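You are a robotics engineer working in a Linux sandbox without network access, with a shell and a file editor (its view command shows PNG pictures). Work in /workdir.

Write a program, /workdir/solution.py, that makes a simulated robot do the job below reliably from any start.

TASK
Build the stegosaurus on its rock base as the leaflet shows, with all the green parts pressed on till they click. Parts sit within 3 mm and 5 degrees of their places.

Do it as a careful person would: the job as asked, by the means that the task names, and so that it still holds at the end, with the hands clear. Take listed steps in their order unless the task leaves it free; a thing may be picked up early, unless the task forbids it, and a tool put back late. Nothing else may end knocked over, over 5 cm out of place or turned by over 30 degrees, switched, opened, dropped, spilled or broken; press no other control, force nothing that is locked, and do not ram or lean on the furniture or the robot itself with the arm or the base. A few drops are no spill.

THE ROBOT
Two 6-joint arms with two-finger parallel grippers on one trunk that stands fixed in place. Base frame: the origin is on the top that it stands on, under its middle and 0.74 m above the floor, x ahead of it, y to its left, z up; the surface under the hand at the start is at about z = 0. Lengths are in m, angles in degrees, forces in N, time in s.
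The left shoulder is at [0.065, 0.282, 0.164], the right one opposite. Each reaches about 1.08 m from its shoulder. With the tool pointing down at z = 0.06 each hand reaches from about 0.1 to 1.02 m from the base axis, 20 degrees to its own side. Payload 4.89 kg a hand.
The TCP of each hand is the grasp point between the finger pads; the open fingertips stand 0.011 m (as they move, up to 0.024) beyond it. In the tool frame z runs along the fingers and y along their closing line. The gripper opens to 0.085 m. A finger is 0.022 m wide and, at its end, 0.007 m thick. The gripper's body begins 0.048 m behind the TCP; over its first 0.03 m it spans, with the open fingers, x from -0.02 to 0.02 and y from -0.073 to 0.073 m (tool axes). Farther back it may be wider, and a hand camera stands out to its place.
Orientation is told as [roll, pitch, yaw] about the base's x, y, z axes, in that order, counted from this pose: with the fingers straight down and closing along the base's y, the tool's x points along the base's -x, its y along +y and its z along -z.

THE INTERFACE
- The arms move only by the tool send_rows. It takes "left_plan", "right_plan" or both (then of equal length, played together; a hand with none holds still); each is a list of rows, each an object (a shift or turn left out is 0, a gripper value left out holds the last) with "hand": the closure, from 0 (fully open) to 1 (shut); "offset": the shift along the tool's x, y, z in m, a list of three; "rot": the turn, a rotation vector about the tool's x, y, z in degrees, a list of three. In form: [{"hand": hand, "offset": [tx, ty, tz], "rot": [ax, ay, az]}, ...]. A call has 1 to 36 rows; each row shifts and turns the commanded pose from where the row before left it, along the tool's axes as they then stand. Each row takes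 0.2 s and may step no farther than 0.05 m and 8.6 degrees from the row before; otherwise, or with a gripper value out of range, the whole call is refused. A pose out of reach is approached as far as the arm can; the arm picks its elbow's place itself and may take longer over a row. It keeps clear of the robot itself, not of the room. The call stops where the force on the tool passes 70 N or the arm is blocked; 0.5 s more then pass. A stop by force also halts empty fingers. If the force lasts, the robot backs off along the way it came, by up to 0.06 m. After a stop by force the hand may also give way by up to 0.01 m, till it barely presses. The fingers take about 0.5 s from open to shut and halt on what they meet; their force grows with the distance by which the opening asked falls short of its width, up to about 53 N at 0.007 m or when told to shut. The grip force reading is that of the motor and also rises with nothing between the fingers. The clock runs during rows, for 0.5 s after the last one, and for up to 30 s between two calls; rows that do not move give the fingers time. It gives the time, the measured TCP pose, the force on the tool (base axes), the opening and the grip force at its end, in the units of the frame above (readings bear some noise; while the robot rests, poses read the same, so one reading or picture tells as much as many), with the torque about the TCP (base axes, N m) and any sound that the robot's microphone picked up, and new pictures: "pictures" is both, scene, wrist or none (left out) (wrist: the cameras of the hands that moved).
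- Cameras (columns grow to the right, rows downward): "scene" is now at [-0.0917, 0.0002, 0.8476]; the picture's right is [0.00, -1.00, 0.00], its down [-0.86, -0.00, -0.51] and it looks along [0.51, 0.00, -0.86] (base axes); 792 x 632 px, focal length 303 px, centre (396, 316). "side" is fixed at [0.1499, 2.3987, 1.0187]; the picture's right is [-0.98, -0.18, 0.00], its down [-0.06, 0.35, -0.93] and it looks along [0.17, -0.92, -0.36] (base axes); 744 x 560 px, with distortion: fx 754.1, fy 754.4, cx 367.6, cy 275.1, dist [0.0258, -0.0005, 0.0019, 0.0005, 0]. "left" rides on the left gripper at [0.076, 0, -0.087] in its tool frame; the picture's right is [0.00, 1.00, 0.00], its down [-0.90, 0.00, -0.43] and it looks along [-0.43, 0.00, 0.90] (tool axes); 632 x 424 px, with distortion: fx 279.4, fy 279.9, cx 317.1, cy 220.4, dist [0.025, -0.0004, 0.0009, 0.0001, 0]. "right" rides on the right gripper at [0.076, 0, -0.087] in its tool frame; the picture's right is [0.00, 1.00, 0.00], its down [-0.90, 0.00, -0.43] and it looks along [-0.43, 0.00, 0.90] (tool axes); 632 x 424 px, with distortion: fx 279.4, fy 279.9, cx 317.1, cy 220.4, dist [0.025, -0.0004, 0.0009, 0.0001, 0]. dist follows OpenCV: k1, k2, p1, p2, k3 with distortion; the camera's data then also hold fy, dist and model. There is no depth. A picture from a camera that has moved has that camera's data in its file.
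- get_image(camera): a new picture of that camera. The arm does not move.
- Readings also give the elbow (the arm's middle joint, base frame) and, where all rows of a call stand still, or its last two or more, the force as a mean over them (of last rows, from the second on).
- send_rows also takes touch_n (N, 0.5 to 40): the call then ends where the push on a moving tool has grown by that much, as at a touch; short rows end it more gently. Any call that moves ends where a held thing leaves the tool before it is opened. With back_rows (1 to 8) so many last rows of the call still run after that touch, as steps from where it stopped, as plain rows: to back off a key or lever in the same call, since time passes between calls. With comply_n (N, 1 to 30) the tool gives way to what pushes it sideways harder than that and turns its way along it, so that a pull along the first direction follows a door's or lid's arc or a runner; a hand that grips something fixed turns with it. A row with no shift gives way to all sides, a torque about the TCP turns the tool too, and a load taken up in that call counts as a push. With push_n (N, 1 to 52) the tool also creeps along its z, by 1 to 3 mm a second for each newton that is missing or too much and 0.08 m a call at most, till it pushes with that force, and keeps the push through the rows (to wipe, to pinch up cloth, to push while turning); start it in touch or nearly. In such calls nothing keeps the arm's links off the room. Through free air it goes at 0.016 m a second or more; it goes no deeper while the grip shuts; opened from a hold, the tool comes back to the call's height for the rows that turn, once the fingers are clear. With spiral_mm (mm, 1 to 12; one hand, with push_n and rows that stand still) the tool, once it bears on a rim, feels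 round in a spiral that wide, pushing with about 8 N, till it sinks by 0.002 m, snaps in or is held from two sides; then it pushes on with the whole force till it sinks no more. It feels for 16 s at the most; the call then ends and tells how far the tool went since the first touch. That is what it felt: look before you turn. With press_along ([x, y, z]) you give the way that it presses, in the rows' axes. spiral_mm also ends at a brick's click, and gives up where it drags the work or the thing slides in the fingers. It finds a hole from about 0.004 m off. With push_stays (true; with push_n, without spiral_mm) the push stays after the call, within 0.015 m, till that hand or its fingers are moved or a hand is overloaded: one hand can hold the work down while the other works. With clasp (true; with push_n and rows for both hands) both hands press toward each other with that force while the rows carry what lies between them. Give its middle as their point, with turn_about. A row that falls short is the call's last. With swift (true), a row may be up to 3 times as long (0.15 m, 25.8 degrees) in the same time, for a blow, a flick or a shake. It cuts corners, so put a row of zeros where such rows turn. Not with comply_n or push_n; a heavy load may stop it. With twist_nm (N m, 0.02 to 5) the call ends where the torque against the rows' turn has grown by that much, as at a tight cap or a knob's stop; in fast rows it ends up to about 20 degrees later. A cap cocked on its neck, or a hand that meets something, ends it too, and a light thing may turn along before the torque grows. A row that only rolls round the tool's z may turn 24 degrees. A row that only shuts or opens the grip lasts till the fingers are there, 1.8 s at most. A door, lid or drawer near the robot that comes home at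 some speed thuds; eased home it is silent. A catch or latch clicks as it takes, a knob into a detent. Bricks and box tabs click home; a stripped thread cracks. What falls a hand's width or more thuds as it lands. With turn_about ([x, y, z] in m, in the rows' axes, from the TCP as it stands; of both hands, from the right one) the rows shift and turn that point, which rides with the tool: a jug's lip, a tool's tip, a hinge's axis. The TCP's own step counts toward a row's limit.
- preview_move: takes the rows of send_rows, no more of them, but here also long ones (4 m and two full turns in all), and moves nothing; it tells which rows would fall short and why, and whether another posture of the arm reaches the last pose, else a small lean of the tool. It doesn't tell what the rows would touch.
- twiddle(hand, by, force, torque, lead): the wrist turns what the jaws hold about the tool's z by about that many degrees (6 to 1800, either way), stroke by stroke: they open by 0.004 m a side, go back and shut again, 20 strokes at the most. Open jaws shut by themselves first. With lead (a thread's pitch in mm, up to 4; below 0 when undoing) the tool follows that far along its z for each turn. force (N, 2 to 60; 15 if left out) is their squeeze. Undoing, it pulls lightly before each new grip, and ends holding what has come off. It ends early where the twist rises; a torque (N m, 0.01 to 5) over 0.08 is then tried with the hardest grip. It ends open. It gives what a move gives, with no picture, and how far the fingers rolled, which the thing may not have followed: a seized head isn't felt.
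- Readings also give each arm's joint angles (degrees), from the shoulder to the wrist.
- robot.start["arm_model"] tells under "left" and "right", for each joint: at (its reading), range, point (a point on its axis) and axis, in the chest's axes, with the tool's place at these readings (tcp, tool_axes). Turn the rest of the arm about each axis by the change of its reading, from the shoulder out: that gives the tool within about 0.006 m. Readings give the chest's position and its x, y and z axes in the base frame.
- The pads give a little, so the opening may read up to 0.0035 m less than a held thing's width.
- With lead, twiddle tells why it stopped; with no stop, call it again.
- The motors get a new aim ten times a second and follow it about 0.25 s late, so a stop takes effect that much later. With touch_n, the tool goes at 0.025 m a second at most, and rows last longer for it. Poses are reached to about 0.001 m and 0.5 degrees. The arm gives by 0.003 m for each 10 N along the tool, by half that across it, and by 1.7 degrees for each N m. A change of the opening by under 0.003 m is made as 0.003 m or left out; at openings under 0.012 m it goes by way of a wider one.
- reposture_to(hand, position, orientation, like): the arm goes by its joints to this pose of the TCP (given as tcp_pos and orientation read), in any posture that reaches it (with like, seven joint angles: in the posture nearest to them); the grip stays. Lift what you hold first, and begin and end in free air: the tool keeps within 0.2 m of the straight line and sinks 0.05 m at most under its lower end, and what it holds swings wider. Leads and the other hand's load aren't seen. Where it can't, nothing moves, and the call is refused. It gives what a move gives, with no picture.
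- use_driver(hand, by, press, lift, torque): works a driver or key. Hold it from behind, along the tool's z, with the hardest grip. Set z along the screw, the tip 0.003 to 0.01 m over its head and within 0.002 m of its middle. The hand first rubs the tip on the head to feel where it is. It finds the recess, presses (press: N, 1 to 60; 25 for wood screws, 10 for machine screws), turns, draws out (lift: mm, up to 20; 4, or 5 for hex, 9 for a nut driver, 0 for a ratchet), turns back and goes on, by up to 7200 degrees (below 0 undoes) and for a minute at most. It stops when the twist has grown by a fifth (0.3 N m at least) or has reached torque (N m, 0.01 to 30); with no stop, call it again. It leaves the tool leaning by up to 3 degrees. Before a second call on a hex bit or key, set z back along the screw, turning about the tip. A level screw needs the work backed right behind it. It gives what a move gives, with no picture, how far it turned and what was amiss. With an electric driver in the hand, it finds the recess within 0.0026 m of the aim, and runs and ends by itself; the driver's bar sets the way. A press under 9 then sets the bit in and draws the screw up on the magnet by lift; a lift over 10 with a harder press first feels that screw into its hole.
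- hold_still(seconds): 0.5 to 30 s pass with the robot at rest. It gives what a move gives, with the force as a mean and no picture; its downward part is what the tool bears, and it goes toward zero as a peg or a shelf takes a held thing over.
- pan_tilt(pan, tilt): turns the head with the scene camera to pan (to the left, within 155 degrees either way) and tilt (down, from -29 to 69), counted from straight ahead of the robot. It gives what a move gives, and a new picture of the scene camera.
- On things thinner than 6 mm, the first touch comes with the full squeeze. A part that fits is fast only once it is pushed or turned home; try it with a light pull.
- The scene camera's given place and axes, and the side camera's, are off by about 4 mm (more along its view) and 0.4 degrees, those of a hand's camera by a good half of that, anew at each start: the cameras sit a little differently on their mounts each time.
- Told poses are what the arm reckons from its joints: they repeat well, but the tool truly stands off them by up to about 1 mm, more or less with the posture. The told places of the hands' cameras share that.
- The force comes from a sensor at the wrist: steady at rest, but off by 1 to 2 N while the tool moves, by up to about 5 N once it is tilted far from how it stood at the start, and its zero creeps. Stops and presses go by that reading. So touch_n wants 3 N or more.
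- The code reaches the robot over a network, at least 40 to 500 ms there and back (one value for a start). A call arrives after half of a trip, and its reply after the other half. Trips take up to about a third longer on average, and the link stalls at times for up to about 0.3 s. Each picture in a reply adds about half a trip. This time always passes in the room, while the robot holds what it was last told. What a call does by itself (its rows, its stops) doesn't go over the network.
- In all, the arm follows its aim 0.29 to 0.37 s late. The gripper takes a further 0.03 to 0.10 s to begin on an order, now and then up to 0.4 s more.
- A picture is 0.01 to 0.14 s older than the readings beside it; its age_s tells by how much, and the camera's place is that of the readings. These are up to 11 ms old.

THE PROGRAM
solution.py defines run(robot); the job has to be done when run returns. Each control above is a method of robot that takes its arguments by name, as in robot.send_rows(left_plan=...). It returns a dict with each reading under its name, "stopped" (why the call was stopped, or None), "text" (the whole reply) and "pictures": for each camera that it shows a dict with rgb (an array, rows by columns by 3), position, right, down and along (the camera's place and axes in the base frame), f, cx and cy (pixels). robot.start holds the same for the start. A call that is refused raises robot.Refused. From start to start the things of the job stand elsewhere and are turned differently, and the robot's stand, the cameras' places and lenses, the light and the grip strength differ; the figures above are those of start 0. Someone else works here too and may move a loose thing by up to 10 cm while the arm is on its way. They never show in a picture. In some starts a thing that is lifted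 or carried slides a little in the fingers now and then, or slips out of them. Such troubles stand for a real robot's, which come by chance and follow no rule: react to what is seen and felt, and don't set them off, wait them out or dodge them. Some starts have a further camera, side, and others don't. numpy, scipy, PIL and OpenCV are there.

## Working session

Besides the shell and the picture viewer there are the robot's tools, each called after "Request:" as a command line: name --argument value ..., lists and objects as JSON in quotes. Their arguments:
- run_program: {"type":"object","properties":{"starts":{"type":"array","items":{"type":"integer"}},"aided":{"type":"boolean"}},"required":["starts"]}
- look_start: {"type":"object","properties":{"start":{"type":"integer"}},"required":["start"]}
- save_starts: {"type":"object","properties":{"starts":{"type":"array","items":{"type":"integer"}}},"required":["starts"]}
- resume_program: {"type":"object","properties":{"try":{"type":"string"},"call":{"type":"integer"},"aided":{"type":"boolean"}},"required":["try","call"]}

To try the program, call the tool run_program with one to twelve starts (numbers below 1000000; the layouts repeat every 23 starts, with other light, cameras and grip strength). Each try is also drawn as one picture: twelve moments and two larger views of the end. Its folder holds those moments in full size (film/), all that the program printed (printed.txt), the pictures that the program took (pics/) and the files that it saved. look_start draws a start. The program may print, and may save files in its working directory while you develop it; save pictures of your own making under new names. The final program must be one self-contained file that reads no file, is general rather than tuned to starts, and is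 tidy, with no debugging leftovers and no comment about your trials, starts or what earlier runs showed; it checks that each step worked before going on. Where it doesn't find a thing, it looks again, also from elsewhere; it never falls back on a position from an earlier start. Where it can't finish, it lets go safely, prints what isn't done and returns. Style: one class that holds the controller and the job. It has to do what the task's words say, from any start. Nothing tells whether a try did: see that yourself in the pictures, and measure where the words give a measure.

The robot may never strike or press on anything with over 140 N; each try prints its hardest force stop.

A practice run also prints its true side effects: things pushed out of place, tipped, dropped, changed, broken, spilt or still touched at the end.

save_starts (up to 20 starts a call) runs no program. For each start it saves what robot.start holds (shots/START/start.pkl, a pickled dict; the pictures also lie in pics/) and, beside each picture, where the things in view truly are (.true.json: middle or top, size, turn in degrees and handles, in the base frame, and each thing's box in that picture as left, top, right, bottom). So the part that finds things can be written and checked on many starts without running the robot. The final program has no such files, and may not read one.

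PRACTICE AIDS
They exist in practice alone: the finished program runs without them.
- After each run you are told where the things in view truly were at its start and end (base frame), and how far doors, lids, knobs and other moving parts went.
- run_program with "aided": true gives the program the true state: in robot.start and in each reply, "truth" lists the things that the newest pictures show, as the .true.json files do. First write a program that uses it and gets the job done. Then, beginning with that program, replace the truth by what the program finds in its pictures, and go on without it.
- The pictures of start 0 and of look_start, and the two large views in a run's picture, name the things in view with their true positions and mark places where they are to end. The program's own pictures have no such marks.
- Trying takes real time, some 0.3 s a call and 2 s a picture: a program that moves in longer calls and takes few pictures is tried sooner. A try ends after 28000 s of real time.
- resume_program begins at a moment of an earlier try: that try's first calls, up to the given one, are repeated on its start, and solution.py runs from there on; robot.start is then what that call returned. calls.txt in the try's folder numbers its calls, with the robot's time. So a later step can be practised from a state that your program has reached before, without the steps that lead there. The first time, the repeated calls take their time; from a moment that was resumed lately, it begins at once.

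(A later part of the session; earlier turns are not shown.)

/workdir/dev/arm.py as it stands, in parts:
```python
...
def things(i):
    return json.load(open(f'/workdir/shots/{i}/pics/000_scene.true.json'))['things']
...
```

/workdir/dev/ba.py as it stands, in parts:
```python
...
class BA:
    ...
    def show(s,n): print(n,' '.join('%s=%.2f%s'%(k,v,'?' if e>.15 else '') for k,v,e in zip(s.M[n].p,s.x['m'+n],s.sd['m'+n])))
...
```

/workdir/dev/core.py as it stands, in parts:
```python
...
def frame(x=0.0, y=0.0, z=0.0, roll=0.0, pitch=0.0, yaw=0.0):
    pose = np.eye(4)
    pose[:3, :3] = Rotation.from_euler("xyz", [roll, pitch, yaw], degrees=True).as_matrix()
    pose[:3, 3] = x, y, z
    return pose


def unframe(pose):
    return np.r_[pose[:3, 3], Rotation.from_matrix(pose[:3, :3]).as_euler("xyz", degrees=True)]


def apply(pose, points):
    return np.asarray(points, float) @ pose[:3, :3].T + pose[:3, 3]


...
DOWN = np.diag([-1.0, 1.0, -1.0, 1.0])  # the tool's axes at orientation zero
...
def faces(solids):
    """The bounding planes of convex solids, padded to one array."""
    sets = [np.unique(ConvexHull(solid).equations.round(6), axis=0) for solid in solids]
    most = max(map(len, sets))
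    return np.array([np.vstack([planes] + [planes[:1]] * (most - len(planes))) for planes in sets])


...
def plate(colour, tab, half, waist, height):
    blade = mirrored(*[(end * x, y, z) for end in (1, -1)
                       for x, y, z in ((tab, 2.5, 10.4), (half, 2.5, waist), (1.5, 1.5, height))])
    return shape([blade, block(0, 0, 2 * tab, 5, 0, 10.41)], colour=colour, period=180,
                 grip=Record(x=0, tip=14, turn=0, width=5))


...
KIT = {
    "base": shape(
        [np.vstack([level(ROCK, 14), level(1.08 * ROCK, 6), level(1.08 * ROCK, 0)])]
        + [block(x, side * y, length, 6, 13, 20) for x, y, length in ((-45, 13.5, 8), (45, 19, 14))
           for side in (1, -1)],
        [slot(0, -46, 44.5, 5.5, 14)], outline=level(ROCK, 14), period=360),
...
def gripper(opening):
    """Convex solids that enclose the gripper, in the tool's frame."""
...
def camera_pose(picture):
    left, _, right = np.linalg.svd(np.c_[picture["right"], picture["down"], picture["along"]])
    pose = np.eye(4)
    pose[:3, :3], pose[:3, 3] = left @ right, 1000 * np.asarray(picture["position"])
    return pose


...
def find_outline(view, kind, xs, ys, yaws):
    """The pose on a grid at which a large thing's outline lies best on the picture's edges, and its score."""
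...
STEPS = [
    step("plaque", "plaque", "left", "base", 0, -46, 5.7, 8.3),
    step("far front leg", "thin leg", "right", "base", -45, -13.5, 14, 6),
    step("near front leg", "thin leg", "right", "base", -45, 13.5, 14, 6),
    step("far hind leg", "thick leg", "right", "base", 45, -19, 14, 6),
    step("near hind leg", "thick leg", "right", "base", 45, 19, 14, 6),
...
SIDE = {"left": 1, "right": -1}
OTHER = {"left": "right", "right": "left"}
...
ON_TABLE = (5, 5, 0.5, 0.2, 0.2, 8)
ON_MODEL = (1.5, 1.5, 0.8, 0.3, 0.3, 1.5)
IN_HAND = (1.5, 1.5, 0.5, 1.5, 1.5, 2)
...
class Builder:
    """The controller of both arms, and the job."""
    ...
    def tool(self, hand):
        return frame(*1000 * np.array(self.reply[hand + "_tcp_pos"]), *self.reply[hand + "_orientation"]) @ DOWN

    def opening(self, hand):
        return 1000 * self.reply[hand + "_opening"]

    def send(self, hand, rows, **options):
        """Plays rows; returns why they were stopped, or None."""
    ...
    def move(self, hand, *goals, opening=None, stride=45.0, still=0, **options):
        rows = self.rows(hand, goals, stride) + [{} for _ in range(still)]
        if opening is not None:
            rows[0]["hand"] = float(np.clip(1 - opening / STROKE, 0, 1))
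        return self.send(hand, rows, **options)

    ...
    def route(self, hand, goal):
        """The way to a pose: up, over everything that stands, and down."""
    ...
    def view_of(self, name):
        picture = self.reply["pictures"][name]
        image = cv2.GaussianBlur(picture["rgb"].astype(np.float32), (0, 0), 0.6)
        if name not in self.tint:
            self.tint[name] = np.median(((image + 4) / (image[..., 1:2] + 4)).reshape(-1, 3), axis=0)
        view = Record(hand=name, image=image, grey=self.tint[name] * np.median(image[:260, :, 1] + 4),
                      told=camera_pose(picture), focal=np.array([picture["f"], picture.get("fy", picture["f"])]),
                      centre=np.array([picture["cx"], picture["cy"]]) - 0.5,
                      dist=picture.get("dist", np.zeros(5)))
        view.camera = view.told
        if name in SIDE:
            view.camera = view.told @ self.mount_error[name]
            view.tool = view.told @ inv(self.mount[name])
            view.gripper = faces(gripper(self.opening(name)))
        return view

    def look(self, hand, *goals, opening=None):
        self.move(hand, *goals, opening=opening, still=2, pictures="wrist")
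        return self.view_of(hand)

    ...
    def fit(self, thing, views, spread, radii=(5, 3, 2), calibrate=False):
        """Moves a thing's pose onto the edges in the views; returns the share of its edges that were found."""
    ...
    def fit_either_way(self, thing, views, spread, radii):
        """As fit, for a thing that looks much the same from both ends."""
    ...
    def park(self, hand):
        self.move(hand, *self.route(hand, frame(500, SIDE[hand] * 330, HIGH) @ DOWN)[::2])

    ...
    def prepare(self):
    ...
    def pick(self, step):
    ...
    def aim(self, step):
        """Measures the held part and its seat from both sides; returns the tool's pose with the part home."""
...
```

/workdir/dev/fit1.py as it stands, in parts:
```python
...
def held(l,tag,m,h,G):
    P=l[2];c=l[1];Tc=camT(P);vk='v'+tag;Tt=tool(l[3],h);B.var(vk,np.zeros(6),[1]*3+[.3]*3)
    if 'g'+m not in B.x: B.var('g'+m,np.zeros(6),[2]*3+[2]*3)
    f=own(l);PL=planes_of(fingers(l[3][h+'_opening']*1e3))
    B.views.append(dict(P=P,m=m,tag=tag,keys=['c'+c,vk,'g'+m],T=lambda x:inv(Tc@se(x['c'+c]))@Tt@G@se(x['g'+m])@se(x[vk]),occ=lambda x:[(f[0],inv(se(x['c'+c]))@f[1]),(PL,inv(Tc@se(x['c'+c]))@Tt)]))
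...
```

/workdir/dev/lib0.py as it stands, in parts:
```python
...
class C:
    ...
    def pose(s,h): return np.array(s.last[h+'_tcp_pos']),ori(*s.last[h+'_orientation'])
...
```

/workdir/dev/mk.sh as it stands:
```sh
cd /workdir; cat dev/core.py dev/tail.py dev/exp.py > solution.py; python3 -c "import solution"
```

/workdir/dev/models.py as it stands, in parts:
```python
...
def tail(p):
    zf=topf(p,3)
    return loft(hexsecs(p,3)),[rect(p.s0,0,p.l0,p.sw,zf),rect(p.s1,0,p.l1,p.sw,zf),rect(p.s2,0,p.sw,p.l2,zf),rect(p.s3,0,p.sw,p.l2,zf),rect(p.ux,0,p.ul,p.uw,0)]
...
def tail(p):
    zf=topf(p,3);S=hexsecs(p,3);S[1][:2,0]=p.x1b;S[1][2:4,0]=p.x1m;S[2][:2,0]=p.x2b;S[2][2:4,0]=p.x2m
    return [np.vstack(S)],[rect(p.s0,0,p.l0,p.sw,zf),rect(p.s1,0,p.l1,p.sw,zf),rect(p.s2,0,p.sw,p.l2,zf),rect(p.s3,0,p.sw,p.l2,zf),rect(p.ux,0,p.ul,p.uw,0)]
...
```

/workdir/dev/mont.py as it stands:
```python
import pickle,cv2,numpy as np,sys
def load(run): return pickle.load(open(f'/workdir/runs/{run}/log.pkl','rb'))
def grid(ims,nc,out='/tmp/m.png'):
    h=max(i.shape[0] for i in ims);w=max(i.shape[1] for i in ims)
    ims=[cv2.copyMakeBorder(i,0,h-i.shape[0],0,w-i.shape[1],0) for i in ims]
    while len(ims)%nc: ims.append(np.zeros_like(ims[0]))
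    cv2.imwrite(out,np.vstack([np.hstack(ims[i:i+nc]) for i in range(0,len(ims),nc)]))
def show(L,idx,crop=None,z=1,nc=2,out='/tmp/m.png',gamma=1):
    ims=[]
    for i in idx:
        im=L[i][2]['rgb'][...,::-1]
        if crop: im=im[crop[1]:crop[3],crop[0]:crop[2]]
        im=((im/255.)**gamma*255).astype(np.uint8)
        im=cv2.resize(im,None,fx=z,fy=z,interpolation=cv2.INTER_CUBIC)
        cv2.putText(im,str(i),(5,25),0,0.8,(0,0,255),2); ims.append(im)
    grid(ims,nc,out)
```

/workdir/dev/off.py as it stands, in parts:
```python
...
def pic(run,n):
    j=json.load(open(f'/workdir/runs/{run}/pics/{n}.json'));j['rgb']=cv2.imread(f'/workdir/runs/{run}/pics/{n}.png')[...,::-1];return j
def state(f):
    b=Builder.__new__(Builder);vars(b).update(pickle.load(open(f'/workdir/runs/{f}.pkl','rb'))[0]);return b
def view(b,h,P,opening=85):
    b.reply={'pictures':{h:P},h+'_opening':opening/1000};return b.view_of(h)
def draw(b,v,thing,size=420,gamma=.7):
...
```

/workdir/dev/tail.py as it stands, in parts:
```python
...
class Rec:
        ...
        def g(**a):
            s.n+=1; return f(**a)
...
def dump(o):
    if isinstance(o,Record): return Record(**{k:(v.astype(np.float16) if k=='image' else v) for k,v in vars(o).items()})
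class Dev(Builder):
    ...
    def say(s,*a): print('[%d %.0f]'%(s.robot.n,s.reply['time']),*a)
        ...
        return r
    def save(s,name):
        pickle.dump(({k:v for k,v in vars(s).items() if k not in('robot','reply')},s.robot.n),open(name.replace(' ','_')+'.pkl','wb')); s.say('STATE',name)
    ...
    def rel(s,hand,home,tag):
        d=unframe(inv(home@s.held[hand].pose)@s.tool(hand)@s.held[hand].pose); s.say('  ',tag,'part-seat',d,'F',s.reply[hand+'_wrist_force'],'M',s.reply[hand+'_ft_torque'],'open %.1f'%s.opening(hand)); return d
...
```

```bash
cd /workdir && grep -v "STATE\|  fit" runs/014_start5/printed.txt | sed 's/ M \[.*\]//; s/the commanded pose.*//' | cut -c1-170 | head -62; grep -A12 "===== belly" runs/014_start5/printed.txt | grep fit | cut -c1-150; grep "^\[121" runs/014_start5/printed.txt
```

```text
[16 60] ===== plaque
[21 75]   held open 4.8
[25 83]    above part-seat [-0.31  0.2  11.32 -0.23  0.05 -0.06] F [-0.2, 0.0, -0.1] open 4.8
[26 86]    push6 part-seat [-0.12  0.31  7.72 -0.23  0.05 -0.06] F [-1.2, 0.4, 5.2] open 4.8
[27 93]   TEXT left the left tool went since the first touch: [0.0005, 0.0016, -0.0079] | stopped in row 3 (left hand): it sank and bears again, or is held from two sides
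[27 93]    spiral part-seat [ 0.73 -1.34  0.02 -0.63  0.45  0.53] F [0.3, 0.0, 1.3] open 4.8
[28 96]    push 10 part-seat [ 0.56 -1.38 -0.17 -0.64  0.15  0.54] F [-1.9, 0.9, 9.4] open 4.8
[29 98]    eased part-seat [ 0.59 -1.38 -0.08 -0.63  0.45  0.53] F [-0.2, 0.3, 0.7] open 4.8
[32 103]   RESULT [-0.29 -0.21  1.42 -0.1   0.16  0.19]
[33 108] ===== far front leg
[38 120]   held open 22.0
[42 127]    above part-seat [-0.07  0.    8.56  0.22  0.13 -0.19] F [0.3, 0.1, 0.0] open 22.0
[43 131]    push6 part-seat [-0.12 -0.46  1.46  0.22  0.13 -0.19] F [-1.1, -0.9, 5.3] open 22.0
[44 133]   TEXT right heard: snap
[44 133]    push 15 part-seat [-0.14 -0.3   0.26  0.02 -0.07 -0.08] F [-4.4, -4.6, 15.3] open 22.0
[45 136]    eased part-seat [-0.07 -0.3   0.16  0.02 -0.17  0.02] F [0.1, 0.0, 0.1] open 22.0
[48 141]   RESULT [-0.22 -0.19  0.41  0.11 -0.11  0.5 ]
[49 143] ===== near front leg
[54 154]   held open 21.6
[58 162]    above part-seat [-0.63 -0.34  8.9  -0.05 -0.11  0.04] F [0.4, 0.0, -0.2] open 21.6
[59 166]    push6 part-seat [-0.44 -0.23  1.3  -0.05 -0.11  0.04] F [-0.5, -0.2, 6.0] open 21.6
[60 168]    push 15 part-seat [-0.61 -0.33  1.2   0.05 -0.01  0.14] F [-3.5, -1.4, 15.7] open 21.6
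[61 171]    push 22 part-seat [-0.47 -0.72  1.   -0.15  0.09  0.14] F [-2.7, -2.5, 20.1] open 21.6
[62 173]   TEXT right heard: snap
[62 173]    push 28 part-seat [-0.83 -0.57 -0.1  -0.25 -0.01  0.14] F [-5.0, -4.1, 27.7] open 21.6
[63 176]    eased part-seat [-0.79 -0.43 -0.1  -0.25 -0.11  0.04] F [2.8, -0.8, 2.8] open 21.6
[66 181]   RESULT [-0.23 -0.04  0.69  0.46  0.2   0.65]
[67 182] ===== far hind leg
[72 194]   held open 33.6
[76 203]    above part-seat [ 0.16 -0.03  8.55  0.1  -0.12 -0.06] F [0.5, 0.2, -0.2] open 33.6
[77 206]    push6 part-seat [ 0.16 -0.58  0.95  0.1  -0.12 -0.06] F [0.3, 0.0, 5.7] open 33.6
[78 209]    push 15 part-seat [ 0.07 -0.73  0.85  0.21 -0.02  0.04] F [-2.8, -1.8, 14.8] open 33.6
[79 211]    push 22 part-seat [ 0.06 -0.99  0.65 -0.19 -0.12  0.04] F [-1.7, -0.7, 21.1] open 33.6
[80 214]   TEXT right heard: snap
[80 214]    push 28 part-seat [-0.15 -0.88 -0.45 -0.3  -0.02 -0.06] F [-4.3, -5.5, 28.9] open 33.6
[81 216]    eased part-seat [-0.11 -0.79 -0.45 -0.3  -0.02 -0.06] F [3.3, -0.4, 0.5] open 33.6
[84 222]   RESULT [ 0.15 -0.26  0.46  0.01 -0.2   0.45]
[85 223] ===== near hind leg
[90 236]   held open 33.6
[94 244]    above part-seat [-0.46  0.11  8.06 -0.15  0.16 -0.16] F [0.2, 0.3, 0.0] open 33.6
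[95 248]    push6 part-seat [-0.5  -0.23  1.06 -0.05  0.06 -0.06] F [-1.0, -0.7, 5.7] open 33.6
[96 250]    push 15 part-seat [-0.37 -0.34  1.06  0.05  0.06 -0.06] F [-2.8, -2.1, 13.7] open 33.6
[97 253]    push 22 part-seat [-0.46 -0.51  0.86  0.05  0.06 -0.06] F [-4.8, -3.5, 20.7] open 33.6
[98 255]   TEXT right heard: snap
[98 255]    push 28 part-seat [-0.1  -0.71 -0.44 -0.25  0.06 -0.06] F [-6.2, -4.8, 26.0] open 33.6
[99 258]    eased part-seat [-0.1  -0.71 -0.44 -0.25  0.06 -0.06] F [0.3, 0.1, 0.3] open 33.6
[102 263]   RESULT [ 0.22 -0.01  0.75 -0.07 -0.01  0.05]
[103 265] ===== belly
[108 277]   held open 58.0
[112 285]    above part-seat [ 0.26  0.16  9.59  0.04 -0.01  0.09] F [0.5, -0.1, -0.6] open 58.0
[113 288]    push6 part-seat [-0.05 -0.15  7.29 -0.06 -0.11  0.19] F [-1.1, -0.5, 4.7] open 58.0
[114 292]   TEXT right the right tool went since the first touch: [0.0004, -0.0016, -0.007] | stopped in row 3 (right hand): it sank and bears again, or is held from two 
[114 292]    spiral part-seat [-1.69  0.21  0.19 -0.16  0.29 -0.01] F [0.3, -0.6, 0.8] open 58.0
[115 295]    push 15 part-seat [-1.78 -0.06  0.19 -0.16  0.19 -0.01] F [-3.0, -2.3, 13.1] open 58.0
[116 298]    push 22 part-seat [-1.73 -0.14  0.08 -0.16 -0.01 -0.01] F [-4.8, -3.9, 20.0] open 58.0
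[117 300]    push 28 part-seat [-1.73 -0.23  0.08 -0.16 -0.11 -0.01] F [-6.2, -4.8, 27.1] open 58.0
[118 302]    eased part-seat [-1.74 -0.19  0.19 -0.16  0.19 -0.11] F [0.4, -0.2, -0.1] open 58.0
[121 308]   RESULT [-0.05 -0.41  1.34 -0.35 -0.24 -0.  ]
[122 309] ===== back
[127 321]   held open 50.8
[131 328]    above part-seat [ 0.3  -0.2   8.34  0.25 -0.19  0.1 ] F [0.8, 0.3, -0.6] open 50.8
[132 332]    push6 part-seat [ 0.05 -0.45  6.44  0.05  0.21  0.1 ] F [-1.2, -0.4, 4.8] open 50.8
[104 268]   fit belly  0.67 [ 539.78 -376.92   -0.01   -0.04   -0.27   84.24] d [-1.   -0.04 -0.01 -0.04 -0.27  0.24] 
[104 268]   fit belly  0.44 [ 539.39 -377.      0.46   -0.05    0.08  -95.22] d [ 1.11 -0.33  0.46 -0.05  0.08  0.78] 
[105 271]   fit belly  0.68 [ 540.03 -376.96   -0.27   -0.12   -0.53   84.25] d [-0.01 -0.26 -0.26 -0.08 -0.27  0.01] 
[110 282]   fit belly held 0.70 [   0.72    0.34   27.21  179.86    0.67 -179.92] d [-1.42  0.04  0.68  0.08 -0.14  0.07] 
[110 282]   fit base  0.71 [483.59 -61.51   0.32   0.22   0.14 117.83] d [ 0.51 -0.36  0.38 -0.03  0.12 -0.03] 
[121 308]   fit belly  0.74 [484.02 -61.39  50.82  -0.09   0.17 117.85] d [-0.22 -0.24  0.5  -0.31  0.03  0.02] 
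[121 308]   fit base  0.73 [483.6  -61.98  -0.52   0.26   0.42 117.85] d [-0.42  0.2  -0.84  0.04  0.27  0.02] 
[121 308]   RESULT [-0.05 -0.41  1.34 -0.35 -0.24 -0.  ]
[121 308] STATE done belly
```

```bash
cd /workdir
grep "held\|===\|fit plaque\|fit t" runs/014_start5/printed.txt | cut -c1-130 | head -40; ls runs/014_start5/pics | grep png | tr '\n' ' '
```

```text
[16 60] ===== plaque
[18 70]   fit plaque  0.79 [579.29 182.06   4.39  -1.22  -0.91  99.17] d [-0.22 -0.25 -0.76  0.21  0.   -0.42] 
[21 75]   held open 4.8
[23 80]   fit plaque held 0.86 [ -2.14  -0.94  35.8  179.8    0.04 179.69] d [ 1.38 -0.06 -0.11  0.92  0.76  0.26] 
[27 93]   TEXT left the left tool went since the first touch: [0.0005, 0.0016, -0.0079] | stopped in row 3 (left hand): it sank an
[32 103]   fit plaque  0.83 [524.94 -41.82   6.15   0.33   0.27 118.26] d [-0.85 -0.16  0.68 -0.01  0.16  0.08] 
[33 108] ===== far front leg
[35 114]   fit thin leg  0.76 [ 630.01 -283.62   -0.36    0.09    0.06   92.47] d [-0.13 -0.2  -0.32  0.04  0.02  1.13] 
[38 120]   held open 22.0
[40 124]   fit thin leg held 0.76 [   0.54    0.3    44.91 -179.46   -0.14   90.17] d [ 0.56 -0.09 -0.05  0.15 -0.12  0.16] 
[48 141]   fit thin leg  0.73 [516.5  -95.58  14.21   0.04  -0.08 118.33] d [ 0.05  0.03  0.58 -0.08  0.21  0.41] 
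[49 143] ===== near front leg
[51 148]   fit thin leg  0.72 [ 604.47 -373.47   -0.35    0.06    0.08   90.09] d [ 0.15 -0.29 -0.23  0.04  0.05  2.07] 
[54 154]   held open 21.6
[56 159]   fit thin leg held 0.77 [   0.46    0.25   45.52 -179.51   -0.25   89.84] d [ 1.02 -0.12  0.14  0.23 -0.33  0.17] 
[66 181]   fit thin leg  0.77 [ 492.83 -107.95   14.29    0.31    0.14  118.46] d [-0.41 -0.34  0.5   0.18  0.08  0.64] 
[67 182] ===== far hind leg
[69 188]   fit thick leg  0.69 [ 649.   -415.64   -0.21    0.2     0.01   90.65] d [ 0.13 -0.29 -0.13  0.11 -0.02  0.35] 
[72 194]   held open 33.6
[74 200]   fit thick leg held 0.81 [  -0.15    0.41   44.65 -179.54    0.09   89.88] d [-0.26 -0.32 -0.24  0.16 -0.1   0.37] 
[84 222]   fit thick leg  0.76 [479.22 -13.05  14.48  -0.04  -0.17 118.36] d [ 0.35 -0.2   0.57  0.21  0.09  0.67] 
[85 223] ===== near hind leg
[87 229]   fit thick leg  0.65 [ 642.56 -329.43   -0.18    0.15   -0.03  102.7 ] d [-0.14 -0.25 -0.03  0.11  0.03  0.09] 
[90 236]   held open 33.6
[92 241]   fit thick leg held 0.75 [   0.62    0.41   43.98 -179.63    0.07   90.12] d [ 0.54 -0.15  0.    0.23 -0.14  0.18] 
[102 263]   fit thick leg  0.74 [445.63 -30.99  14.75   0.17   0.01 117.92] d [ 0.14  0.04  0.8   0.05  0.14 -0.02] 
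[103 265] ===== belly
[108 277]   held open 58.0
[110 282]   fit belly held 0.70 [   0.72    0.34   27.21  179.86    0.67 -179.92] d [-1.42  0.04  0.68  0.08 -0.14  0.07] 
[114 292]   TEXT right the right tool went since the first touch: [0.0004, -0.0016, -0.007] | stopped in row 3 (right hand): it sa
[122 309] ===== back
[127 321]   held open 50.8
[129 326]   fit back held 0.66 [  1.25   0.26  24.01 179.77  -0.14 179.66] d [-1.18 -0.11  0.19 -0.19  0.15  0.27] 
[133 336]   TEXT right the right tool went since the first touch: [0.0006, -0.0018, -0.0056] | stopped in row 3 (right hand): it s
000_left.png 000_right.png 000_scene.png 000_side.png 001_left.png 002_right.png 003_right.png 007_right.png 009_right.png 010_right.png 012_right.png 013_right.png 017_left.png 018_left.png 020_left.png 021_left.png 023_left.png 026_left.png 028_left.png 033_left.png 035_left.png 046_left.png 047_left.png 050_right.png 051_right.png 056_right.png 058_right.png 066_right.png 068_right.png 070_right.png 071_right.png 076_right.png 078_right.png 089_right.png 090_right.png 092_right.png 094_right.png 098_right.png 100_right.png 110_right.png 111_right.png 114_right.png 115_right.png 120_right.png 121_right.png 131_right.png 133_right.png 135_right.png 136_right.png 141_right.png 142_right.png 153_right.png 154_right.png 157_right.png 158_right.png 162_right.png 163_right.png 175_right.png 176_right.png 
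```

```bash
cd /workdir && cat > /tmp/t.py <<'E'
import sys,os; sys.path.insert(0,'/workdir/dev')
from off import *
b=state('014_start5/done_belly'); print(unframe(b.mount_error['right']),unframe(b.mount_error['left']))
t=[t for t in b.things if t.kind=='back'][0]
V=[view(b,'right',pic('014_start5',n),o) for n,o in(('157_right',85),('158_right',65),('162_right',51),('163_right',51))]
for v in V: print(unframe(v.tool@DOWN))
ims=[]
for sp in (ON_TABLE,(5,5,5,3,3,3)):
  for v in V[:2]:
    t.pose=frame(424.4,-291.4,0,yaw=87); print(b.fit(t,[v],sp),unframe(t.pose))
    if sp==ON_TABLE: ims.append(draw(b,v,t,520))
b.things.remove(t) if 0 else None
b.things=[x for x in b.things if x is not t]; b.held['right']=t
for sp in (IN_HAND,(5,5,5,3,3,3)):
    t.pose=frame(0.1,0.2,23.8,180,0,180); 
    if sp==IN_HAND: ims.append(draw(b,V[2],t,520))
    print(b.fit(t,V[2:],sp),unframe(t.pose))
    if sp==IN_HAND: ims.append(draw(b,V[2],t,520))
grid(ims,2)
E
python3 /tmp/t.py
```

```text
[ 1.39 -1.59  2.01  0.16 -0.18 -0.02] [-2.87  1.08 -2.16  0.21  0.29 -0.07]
[ 424.   -289.84  121.08   -0.02    0.09   89.95]
[ 424.1  -289.88   66.95   -0.02    0.11   87.48]
[448.46 -77.88 115.11   0.03   0.29 117.64]
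[519.1  -40.41 115.95  -0.32  -0.11 117.68]
0.8393164846670214 [ 424.66 -291.51   -0.25    0.08    0.03   87.04]
0.817319722824132 [ 424.3  -291.27    0.12    0.19    0.03   86.95]
0.8373073665019927 [ 424.62 -291.52   -0.25    0.2     0.07   87.02]
0.815735271101389 [ 424.28 -291.26    0.12    0.31    0.04   86.95]
0.6638243802848693 [  1.25   0.25  23.99 179.76  -0.14 179.66]
0.6655558808854696 [  1.25   0.25  24.   179.76  -0.14 179.66]
```

View /tmp/m.png

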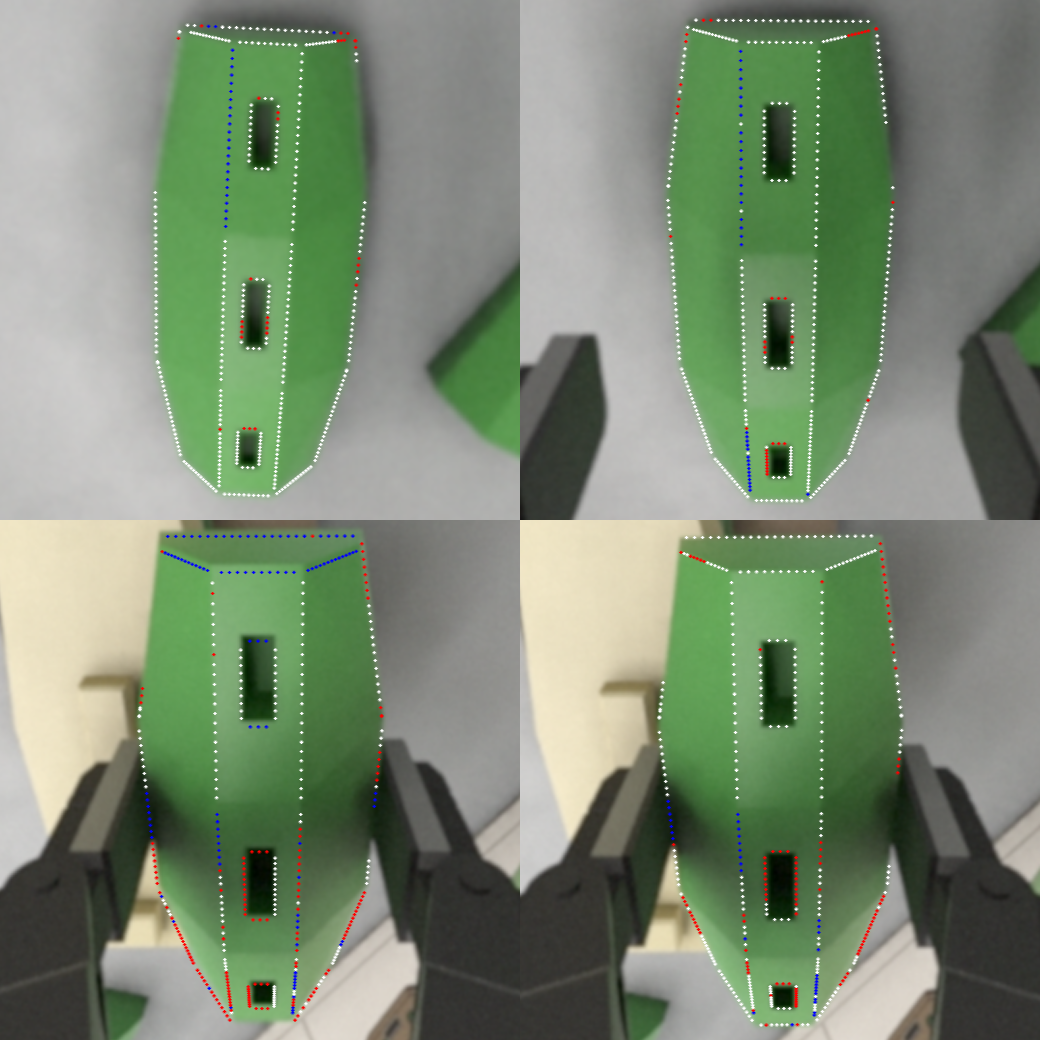

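```bash
cd /workdir && cat > /tmp/t.py <<'E'
import sys,os; sys.path.insert(0,'/workdir/dev')
from off import *
L=pickle.load(open('runs/009_start0/log.pkl','rb')); print(len(L),[type(x) for x in L[0]],list(L[0][3])[:8] if len(L[0])>3 else '')
nom=np.eye(4);nom[:3,3]=76,0,-87
for e in L[:60:3]:
    h=e[1];r=e[3]
    T=frame(*1000*np.array(r[h+'_tcp_pos']),*r[h+'_orientation'])@DOWN
    C=camera_pose(e[2]);M=inv(T)@C
    print(e[0],h,np.array(r[h+'_orientation']),unframe(M),'world off',C[:3,3]-apply(T,[76,0,-87]))
E
python3 /tmp/t.py
```

```text
74 [<class 'str'>, <class 'str'>, <class 'dict'>, <class 'dict'>] ['stopped', 'text', 'time', 'left_tcp_pos', 'left_orientation', 'left_wrist_force', 'left_mean force', 'left_ft_torque']
base right [   0.   -15.1 -110.8] [ 74.4   -0.39 -87.09 -25.47  -0.01  90.03] world off [-0.9  -1.28  0.5 ]
base right [  0.1 -15.2 -65.8] [ 74.85  -1.09 -87.07 -25.5   -0.03  89.97] world off [-0.55 -1.44  0.37]
base right [  0.2 -15.  -21.2] [ 76.09  -1.27 -87.48 -25.48  -0.09  90.  ] world off [-0.65 -1.11  0.44]
base right [  0.  -14.9  24.1] [ 76.41  -0.7  -87.7  -25.43   0.03  89.97] world off [-0.24 -0.88  0.57]
base right [ -0.2 -14.8  68.9] [ 76.63   0.3  -87.69 -25.44   0.07  90.  ] world off [-0.56 -0.62  0.5 ]
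base right [ -0.1 -15.  113.9] [ 76.08   0.88 -87.47 -25.46   0.07  90.  ] world off [-0.73 -0.54  0.43]
base right [  0.  -14.9 159.2] [ 75.45   1.   -87.34 -25.56   0.07  90.02] world off [-0.77 -0.78  0.47]
belly right [ -0.3 -10.  150.2] [ 75.68   0.97 -87.17 -25.49   0.03  90.03] world off [-0.73 -0.7   0.22]
thick right [ -0.1  -9.9 150.2] [ 75.45   1.11 -87.37 -25.53   0.03  90.06] world off [-0.97 -0.73  0.46]
neck right [  0.2   0.1 149.4] [ 75.45   1.31 -87.36 -25.52   0.08  90.01] world off [-1.14 -0.85  0.37]
thin right [ 0.3 -9.7 89.3] [ 76.55   0.76 -87.55 -25.46   0.04  89.98] world off [-0.76 -0.63  0.45]
back right [ 0.3 -9.7 89.3] [ 76.39   0.76 -87.32 -25.47   0.03  90.  ] world off [-0.76 -0.43  0.25]
belly right [-0.3 -9.6 29.7] [ 76.47  -0.59 -87.48 -25.46   0.    90.02] world off [-0.18 -0.78  0.39]
head right [-0.3 -9.6 29.7] [ 76.78  -0.08 -87.33 -25.46   0.02  90.04] world off [-0.68 -0.48  0.19]
belly right [ -0.4 -10.  -30.4] [ 75.9   -1.16 -87.1  -25.45  -0.01  90.02] world off [-0.52 -1.04  0.12]
thick right [ -0.4 -10.  -30.4] [ 76.    -1.05 -87.62 -25.47  -0.02  90.05] world off [-0.62 -0.84  0.62]
neck right [ -0.4  -0.2 -30.3] [ 75.87  -0.88 -87.56 -25.4   -0.04  90.05] world off [-0.33 -0.82  0.57]
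thin right [ -0.1 -10.5 -90.4] [ 74.76  -0.58 -87.18 -25.54  -0.08  90.01] world off [-0.58 -1.18  0.41]
back right [ -0.1 -10.5 -90.4] [ 74.9   -0.38 -87.01 -25.54  -0.08  90.02] world off [-0.38 -1.08  0.21]
rack left [   0.   -14.7 -149.8] [ 76.48   0.32 -86.64 -25.54  -0.03  90.02] world off [ 0.48 -0.08 -0.47]
```

```bash
cd /workdir && cat > /tmp/t.py <<'E'
import sys,os; sys.path.insert(0,'/workdir/dev')
from off import *
L=pickle.load(open('runs/009_start0/log.pkl','rb'))
st=pickle.load(open('shots/0/start.pkl','rb'))
NOM=frame(76,0,-87,-25.48,0,90)
E=[e for e in L if e[0]=='base' and e[1]=='right']; print(len(E))
print(E[0][2]['position'],E[0][2]['right'],E[0][3]['right_tcp_pos'],E[0][3]['right_orientation'])
for src in('cam','tool','mix'):
    b=Builder(Record(start=st)); V=[]
    for e in E:
        v=view(b,'right',e[2]); r=e[3]; T=frame(*1000*np.array(r['right_tcp_pos']),*r['right_orientation'])@DOWN
        if src=='tool': v.told=T@NOM
        if src=='mix': T[:3,:3]=(v.told@inv(NOM))[:3,:3]; v.told=T@NOM
        V.append(v)
    t=Record(kind='base',pose=frame(516,-71,0,yaw=72))
    t.pose=find_outline(V[0],'base',np.arange(480,560,3),np.arange(-110,-30,3),range(0,180,2))[0]
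    b.fit_either_way(t,V[:1],ON_TABLE,(10,6,3,2))
    s=b.fit(t,V,ON_TABLE,(7,4,2,2),calibrate=True); P=t.pose; D=[]
    for v in V:
        t.pose=P; b.fit(t,[v],(2,2,.01,.01,.01,2),(2,2)); D.append(unframe(inv(P)@t.pose))
    print(src,round(s,3),unframe(P),unframe(b.mount_error['right']),'scatter',np.std(D,0)[[0,1,5]])
E
python3 /tmp/t.py
```

```text
21
[ 0.52 -0.04  0.13] [ 0.93 -0.36  0.  ] [0.4902, -0.1314, 0.0624] [0.0, -15.1, -110.8]
cam 0.726 [513.48 -72.27   0.52   0.15   0.06  68.83] [-1.28 -0.93 -0.97  0.02  0.19 -0.11] scatter [0.22 0.13 0.08]
tool 0.735 [514.32 -71.31   0.2    0.09  -0.02  68.83] [-1.28 -0.71 -0.87 -0.01  0.17 -0.1 ] scatter [0.21 0.11 0.07]
mix 0.729 [514.25 -71.37   0.24   0.12   0.03  68.83] [-1.33 -0.66 -0.91  0.    0.18 -0.11] scatter [0.21 0.13 0.07]
```

```bash
cd /workdir && python3 - <<'E'
s=open('dev/core.py').read()
old=s[s.index("        view = Record(hand=name, image=image"):s.index("    def look(self")]
new='''        view = Record(hand=name, image=image, grey=self.tint[name] * np.median(image[:260, :, 1] + 4),
                      camera=camera_pose(picture), focal=np.array([picture["f"], picture.get("fy", picture["f"])]),
                      centre=np.array([picture["cx"], picture["cy"]]) - 0.5,
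                      dist=picture.get("dist", np.zeros(5)))
        if name in SIDE:
            view.tool = self.tool(name)
            view.told = view.tool @ self.mount[name]
            view.camera = view.told @ self.mount_error[name]
            view.gripper = faces(gripper(self.opening(name)))
        return view

'''
s=s.replace(old,new)
open('dev/core.py','w').write(s)
t=open('dev/tail.py').read()
t=t.replace("    def save(s,name):",'''    def view_of(s,name):
        v=super().view_of(name)
        pickle.dump(({k:x for k,x in s.reply.items() if k!='pictures'},s.reply['pictures'][name]),open('v%03d_%s.pkl'%(s.robot.n,name),'wb'))
        return v
    def save(s,name):''')
open('dev/tail.py','w').write(t)
E
cat >> dev/off.py <<'E'
def rv(b,run,n,h=None):
    import glob
    f=glob.glob('/workdir/runs/%s/v%03d_%s.pkl'%(run,n,h or '*'))[0];h=f.split('_')[-1][:-4]
    r,P=pickle.load(open(f,'rb'));r['pictures']={h:P};b.reply=r;return b.view_of(h)
E
python3 - <<'E'
import sys; sys.path.insert(0,'/workdir/dev')
from off import *
for i in range(0,24,3):
    b=Builder(Record(start=pickle.load(open(f'/workdir/shots/{i}/start.pkl','rb')))); print(i,unframe(b.mount['left']),unframe(b.mount['right']),b.reply['pictures']['left']['f'],b.reply['pictures']['left']['rgb'].shape)
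E
```

```text
0 [ 74.9    0.3  -86.5  -25.46  -0.05  90.  ] [ 76.6   -0.7  -87.1  -25.45  -0.01  90.02] 279.4 (424, 632, 3)
3 [ 75.7    0.57 -86.9  -25.54  -0.03  89.93] [ 75.4   -0.8  -87.2  -25.58  -0.03  89.95] 279.4 (424, 632, 3)
6 [ 75.25  -0.6  -86.83 -25.42  -0.02  90.05] [ 76.2    0.8  -87.4  -25.45   0.04  90.1 ] 279.4 (424, 632, 3)
9 [ 75.     0.1  -86.8  -25.41  -0.03  90.  ] [ 76.4   -0.4  -87.1  -25.44  -0.01  90.  ] 279.4 (424, 632, 3)
12 [ 75.59   0.81 -86.87 -25.28   0.05  90.09] [ 75.1   -0.92 -87.5  -25.28   0.01  90.04] 279.4 (424, 632, 3)
15 [ 75.25  -0.4  -86.83 -25.49   0.03  89.95] [ 76.85   0.17 -87.37 -25.55   0.07  89.94] 279.4 (424, 632, 3)
18 [ 76.5    0.4  -86.8  -25.54  -0.06  90.09] [ 74.7    0.43 -87.2  -25.49  -0.08  90.1 ] 279.4 (424, 632, 3)
21 [ 76.4   -0.5  -86.5  -25.5   -0.06  90.05] [ 75.1    1.1  -87.4  -25.47  -0.06  90.04] 279.4 (424, 632, 3)
```

```bash
cd /workdir && python3 - <<'E'
s=open('dev/core.py').read()
s=s.replace('''colour=colour, period=180,
                 grip=Record(x=0, tip=14, turn=0, width=5))''','''colour=colour, period=180,
                 grip=Record(x=0, tip=14, turn=180, width=5))''')
open('dev/core.py','w').write(s)
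E
cat > dev/exp.py <<'E'
def snap(b): return 'snap' in b.reply['text']
def hold_down(b,h,force):
    s=SIDE[h]; g=b.built['back'].pose@frame(s*40,0,31.1,pitch=s*15)@frame(z=24+4,yaw=90+90*s)@DOWN
    b.move(h,*b.route(h,frame(z=30)@g),opening=0); b.move(h,g)
    down=g[:3,:3].T@(0,0,-1)
    b.send(h,[{}]*10,push_n=8,press_along=down.tolist()); b.say('  hold',unframe(inv(g)@b.tool(h)),b.reply[h+'_wrist_force'])
    b.send(h,[{}]*8,push_n=force,press_along=down.tolist(),push_stays=True); b.say('  hold',unframe(inv(g)@b.tool(h)),b.reply[h+'_wrist_force'],b.opening(h))
def let_up(b,h):
    b.say('  holder',b.reply[h+'_wrist_force'])
    b.move(h,frame(z=60)@b.tool(h),stride=8); b.say('  let up',b.reply[h+'_wrist_force'],unframe(b.tool(h)@DOWN)); b.park(h)
def steady(b):
    h='right'; g=b.built['head'].pose@frame(-5,0,7,pitch=-55)@frame(z=16)@DOWN
    b.move(h,*b.route(h,g@frame(z=-60)),opening=45); b.move(h,g,stride=10,touch_n=5); b.grip(h,0); b.say('  steady',unframe(inv(g)@b.tool(h)),b.reply[h+'_wrist_force'],b.opening(h),b.reply[h+'_joint angles'])
def trial(b,st,force=(15,22,28),hold=0):
    h=st.hand; green=KIT[st.kind].colour=='green'
    b.say('=====',st.name)
    part=b.pick(st); b.say('  held open %.1f'%b.opening(h))
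    if hold: b.move(h,frame(z=100)@b.tool(h)); hold_down(b,OTHER[h],hold)
    home=b.aim(st)
    b.move(h,frame(z=st.depth+2.5)@home,stride=15,still=1); b.rel(h,home,'above'); b.save('above '+st.name)
    b.send(h,[{}]*14,push_n=6); d=b.rel(h,home,'push6'); ok=snap(b)
    if d[2]>st.depth-2.5:
        b.send(h,[{}]*3,push_n=8,spiral_mm=3); d=b.rel(h,home,'spiral'); ok=snap(b)
    if d[2]>st.depth-2.5: b.say('MISSED'); return False
    for f in force if green else (8,):
        if ok: break
        b.send(h,[{}]*8,push_n=f); d=b.rel(h,home,'push %d'%f); ok=snap(b)
    b.send(h,[{}]*7,push_n=1); b.rel(h,home,'eased')
    part.pose=b.tool(h)@part.pose; b.held[h]=None; b.things.append(part); b.built[st.name]=part
    b.grip(h,KIT[st.kind].grip.width+9)
    part.pose=b.built[st.parent].pose@st.seat
    v=[b.look(h,frame(z=45)@b.tool(h),)]
    v.append(b.look(h,frame(*b.built['base'].pose[:3,:3]@(0,40,0))@b.tool(h)))
    b.fit(part,v,ON_MODEL); b.fit(b.built[st.parent],v,ON_MODEL); b.say('  RESULT',unframe(inv(b.built[st.parent].pose@st.seat)@part.pose))
    if green and not ok:
        top={'neck':26.5,'tail':26.7}.get(st.kind,KIT[st.kind].corners[:,2].max())
        x,y,z=apply(part.pose,(0,0,top+24+4)); g=frame(x,y,z,yaw=unframe(part.pose)[5]-KIT[st.kind].grip.turn)@DOWN
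        b.move(h,frame(z=15)@g,opening=0,still=2); b.move(h,g)
        for f in (8,20,30,40,50):
            b.send(h,[{}]*8,push_n=f); b.say('  top',f,unframe(inv(part.pose)@b.tool(h))[:3]-(0,0,top+24),b.reply[h+'_wrist_force'],b.reply[OTHER[h]+'_wrist_force'])
            if snap(b): break
        b.send(h,[{}]*7,push_n=1); b.move(h,frame(z=40)@b.tool(h))
    if hold: let_up(b,OTHER[h])
    b.save('done '+st.name)
    return True
def run(robot):
    b=Dev(Rec(robot)); b.prepare(); b.save('ready')
    for st in STEPS[:10]:
        b.park(OTHER[st.hand])
        if not trial(b,st,hold={'neck':25,'tail':25,'head':45}.get(st.name,0)): break
E
sh dev/mk.sh; cat > dev/show.sh <<'E'
# usage: show.sh run [from-pattern]
awk -v p="$2" 'p==""||$0~p{f=1} f' /workdir/runs/$1/printed.txt | grep -v "STATE${3:+\|$3}" | sed 's/ M \[.*\]//; s/; the commanded pose.*//; s/  */ /g' | cut -c1-190
E
```

```text
(no output)
```

Request:
run_program --starts '[5]'

```text
start 5: the program ran to its end; ended at 578 s after 233 calls; force stops 1, the hardest at 70 N; side effects: none; picture: runs/015_start5/film.png
truly, at the start (base frame, m): rock base middle [0.485, -0.06, 0.011], turned 118.0 degrees; model belly middle [0.541, -0.377, 0.016], turned 84.0 degrees; red back plate middle [0.564, 0.282, 0.03], turned 99.0 degrees; orange back plate middle [0.519, 0.174, 0.026], turned 99.0 degrees; orange back plate middle [0.497, 0.322, 0.026], turned 99.0 degrees; yellow back plate middle [0.571, 0.232, 0.023], turned 99.0 degrees; pink back plate middle [0.504, 0.273, 0.02], turned 99.0 degrees; yellow back plate middle [0.512, 0.223, 0.023], turned 99.0 degrees; pink back plate middle [0.556, 0.331, 0.02], turned 99.0 degrees; tail spike middle [0.489, 0.372, 0.024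], turned 99.0 degrees; tail spike middle [0.549, 0.381, 0.024], turned 99.0 degrees; title plaque middle [0.579, 0.183, 0.018], turned 99.0 degrees; thin leg middle [0.631, -0.284, 0.022], turned 92.0 degrees; thin leg middle [0.605, -0.374, 0.022], turned 90.0 degrees; thick leg middle [0.643, -0.329, 0.022], turned 103.0 degrees; thick leg middle [0.65, -0.416, 0.022], turned 91.0 degrees
truly, at the end (base frame, m): rock base middle [0.486, -0.06, 0.011], turned 118.0 degrees; model belly middle [0.485, -0.062, 0.066], turned 118.0 degrees; red back plate middle [0.564, 0.282, 0.03], turned 99.0 degrees; orange back plate middle [0.519, 0.174, 0.026], turned 99.0 degrees; orange back plate middle [0.497, 0.322, 0.026], turned 99.0 degrees; yellow back plate middle [0.571, 0.232, 0.023], turned 99.0 degrees; yellow back plate middle [0.512, 0.223, 0.023], turned 99.0 degrees; tail spike middle [0.489, 0.372, 0.024], turned 99.0 degrees; tail spike middle [0.549, 0.381, 0.024], turned 99.0 degrees; title plaque middle [0.525, -0.04, 0.019], turned 119.0 degrees; thin leg middle [0.518, -0.095, 0.036], turned 118.0 degrees; thin leg middle [0.494, -0.108, 0.036], turned 119.0 degrees; thick leg middle [0.446, -0.032, 0.036], turned 119.0 degrees; thick leg middle [0.48, -0.013, 0.036], turned 118.0 degrees; model back middle [0.485, -0.062, 0.093], turned 118.0 degrees; model neck middle [0.536, -0.155, 0.088], turned 119.0 degrees
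[  0.21  -0.2  -14.08   0.33   0.16  -0.19] F [-0.6, -0.1, 7.3] M [-0.04, 0.19, 0.0] open 0.0
[216 539]   TEXT right stops so far: 1, the hardest at 70 N
[216 539]    push 15 part-seat [  0.11  -0.38 -14.08   0.33   0.16  -0.19] F [-2.8, -0.7, 14.6] M [-0.04, 0.23, 0.02] open 0.0
[217 542]   TEXT right stops so far: 1, the hardest at 70 N
[217 542]    push 22 part-seat [  0.11  -0.6  -14.19   0.33   0.16  -0.09] F [-4.9, -1.1, 21.6] M [-0.07, 0.32, 0.04] open 0.0
[218 544]   TEXT right stops so far: 1, the hardest at 70 N
[218 544]    push 28 part-seat [ -0.35  -0.53 -14.48   0.33   0.06  -0.09] F [-6.8, -1.8, 28.3] M [-0.05, 0.36, 0.07] open 0.0
[219 547]   TEXT right stops so far: 1, the hardest at 70 N
[219 547]    eased part-seat [ -0.28  -0.06 -13.99   0.33   0.16  -0.19] F [0.5, -0.1, 2.1] M [0.02, 0.09, -0.01] open 0.0
[220 549]   TEXT right stops so far: 1, the hardest at 70 N
[221 550]   TEXT right stops so far: 1, the hardest at 70 N
[222 552]   TEXT right stops so far: 1, the hardest at 70 N
[222 552]   fit head  0.15 [ 553.35 -188.85   79.06   -0.13    0.23  118.99] d [-0.18 -0.26 -0.55  0.04 -0.    0.76] 
[222 552]   fit neck  0.67 [ 519.21 -125.52   74.99   -0.17    0.59  118.1 ] d [-1.23 -0.12  0.66  0.01  0.36 -0.13] 
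[222 552]   RESULT [ 1.02 -0.3  -1.67  0.03 -0.37  0.89]
[223 554]   TEXT right stops so far: 1, the hardest at 70 N
[224 555]   TEXT right stops so far: 1, the hardest at 70 N
[225 557]   TEXT right stops so far: 1, the hardest at 70 N
[225 557]   top 8 [ -0.18   0.14 -12.96] [-0.1, -0.3, 4.7] [-7.4, 4.0, 44.7]
[226 560]   TEXT right stops so far: 1, the hardest at 70 N
[226 560]   top 20 [ -0.24  -0.17 -13.16] [-5.4, -2.1, 21.7] [-7.4, 3.7, 44.6]
[227 562]   TEXT right stops so far: 1, the hardest at 70 N
[227 562]   top 30 [ -0.15  -0.22 -13.26] [-4.0, -2.2, 28.1] [-7.4, 3.6, 44.4]
[228 565]   TEXT right stops so far: 1, the hardest at 70 N
[228 565]   top 40 [ -0.44  -0.75 -13.66] [-5.8, -2.7, 39.9] [-7.3, 3.3, 44.3]
[229 568]   TEXT right stops so far: 1, the hardest at 70 N
[229 568]   top 50 [ -0.73  -1.27 -14.37] [-9.3, -3.6, 49.2] [-7.0, 1.7, 45.5]
[230 570]   TEXT right stops so far: 1, the hardest at 70 N
[231 571]   TEXT right stops so far: 1, the hardest at 70 N
[231 571]   holder [-7.1, 4.1, 44.6]
[232 574]   TEXT left stops so far: 1, the hardest at 70 N
[232 574]   let up [0.5, -1.1, -0.9] [460.5 -20.5 167.5  -0.6 -15.7 -61.8]
[233 578]   TEXT left stops so far: 1, the hardest at 70 N
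[233 578] STATE done head
```

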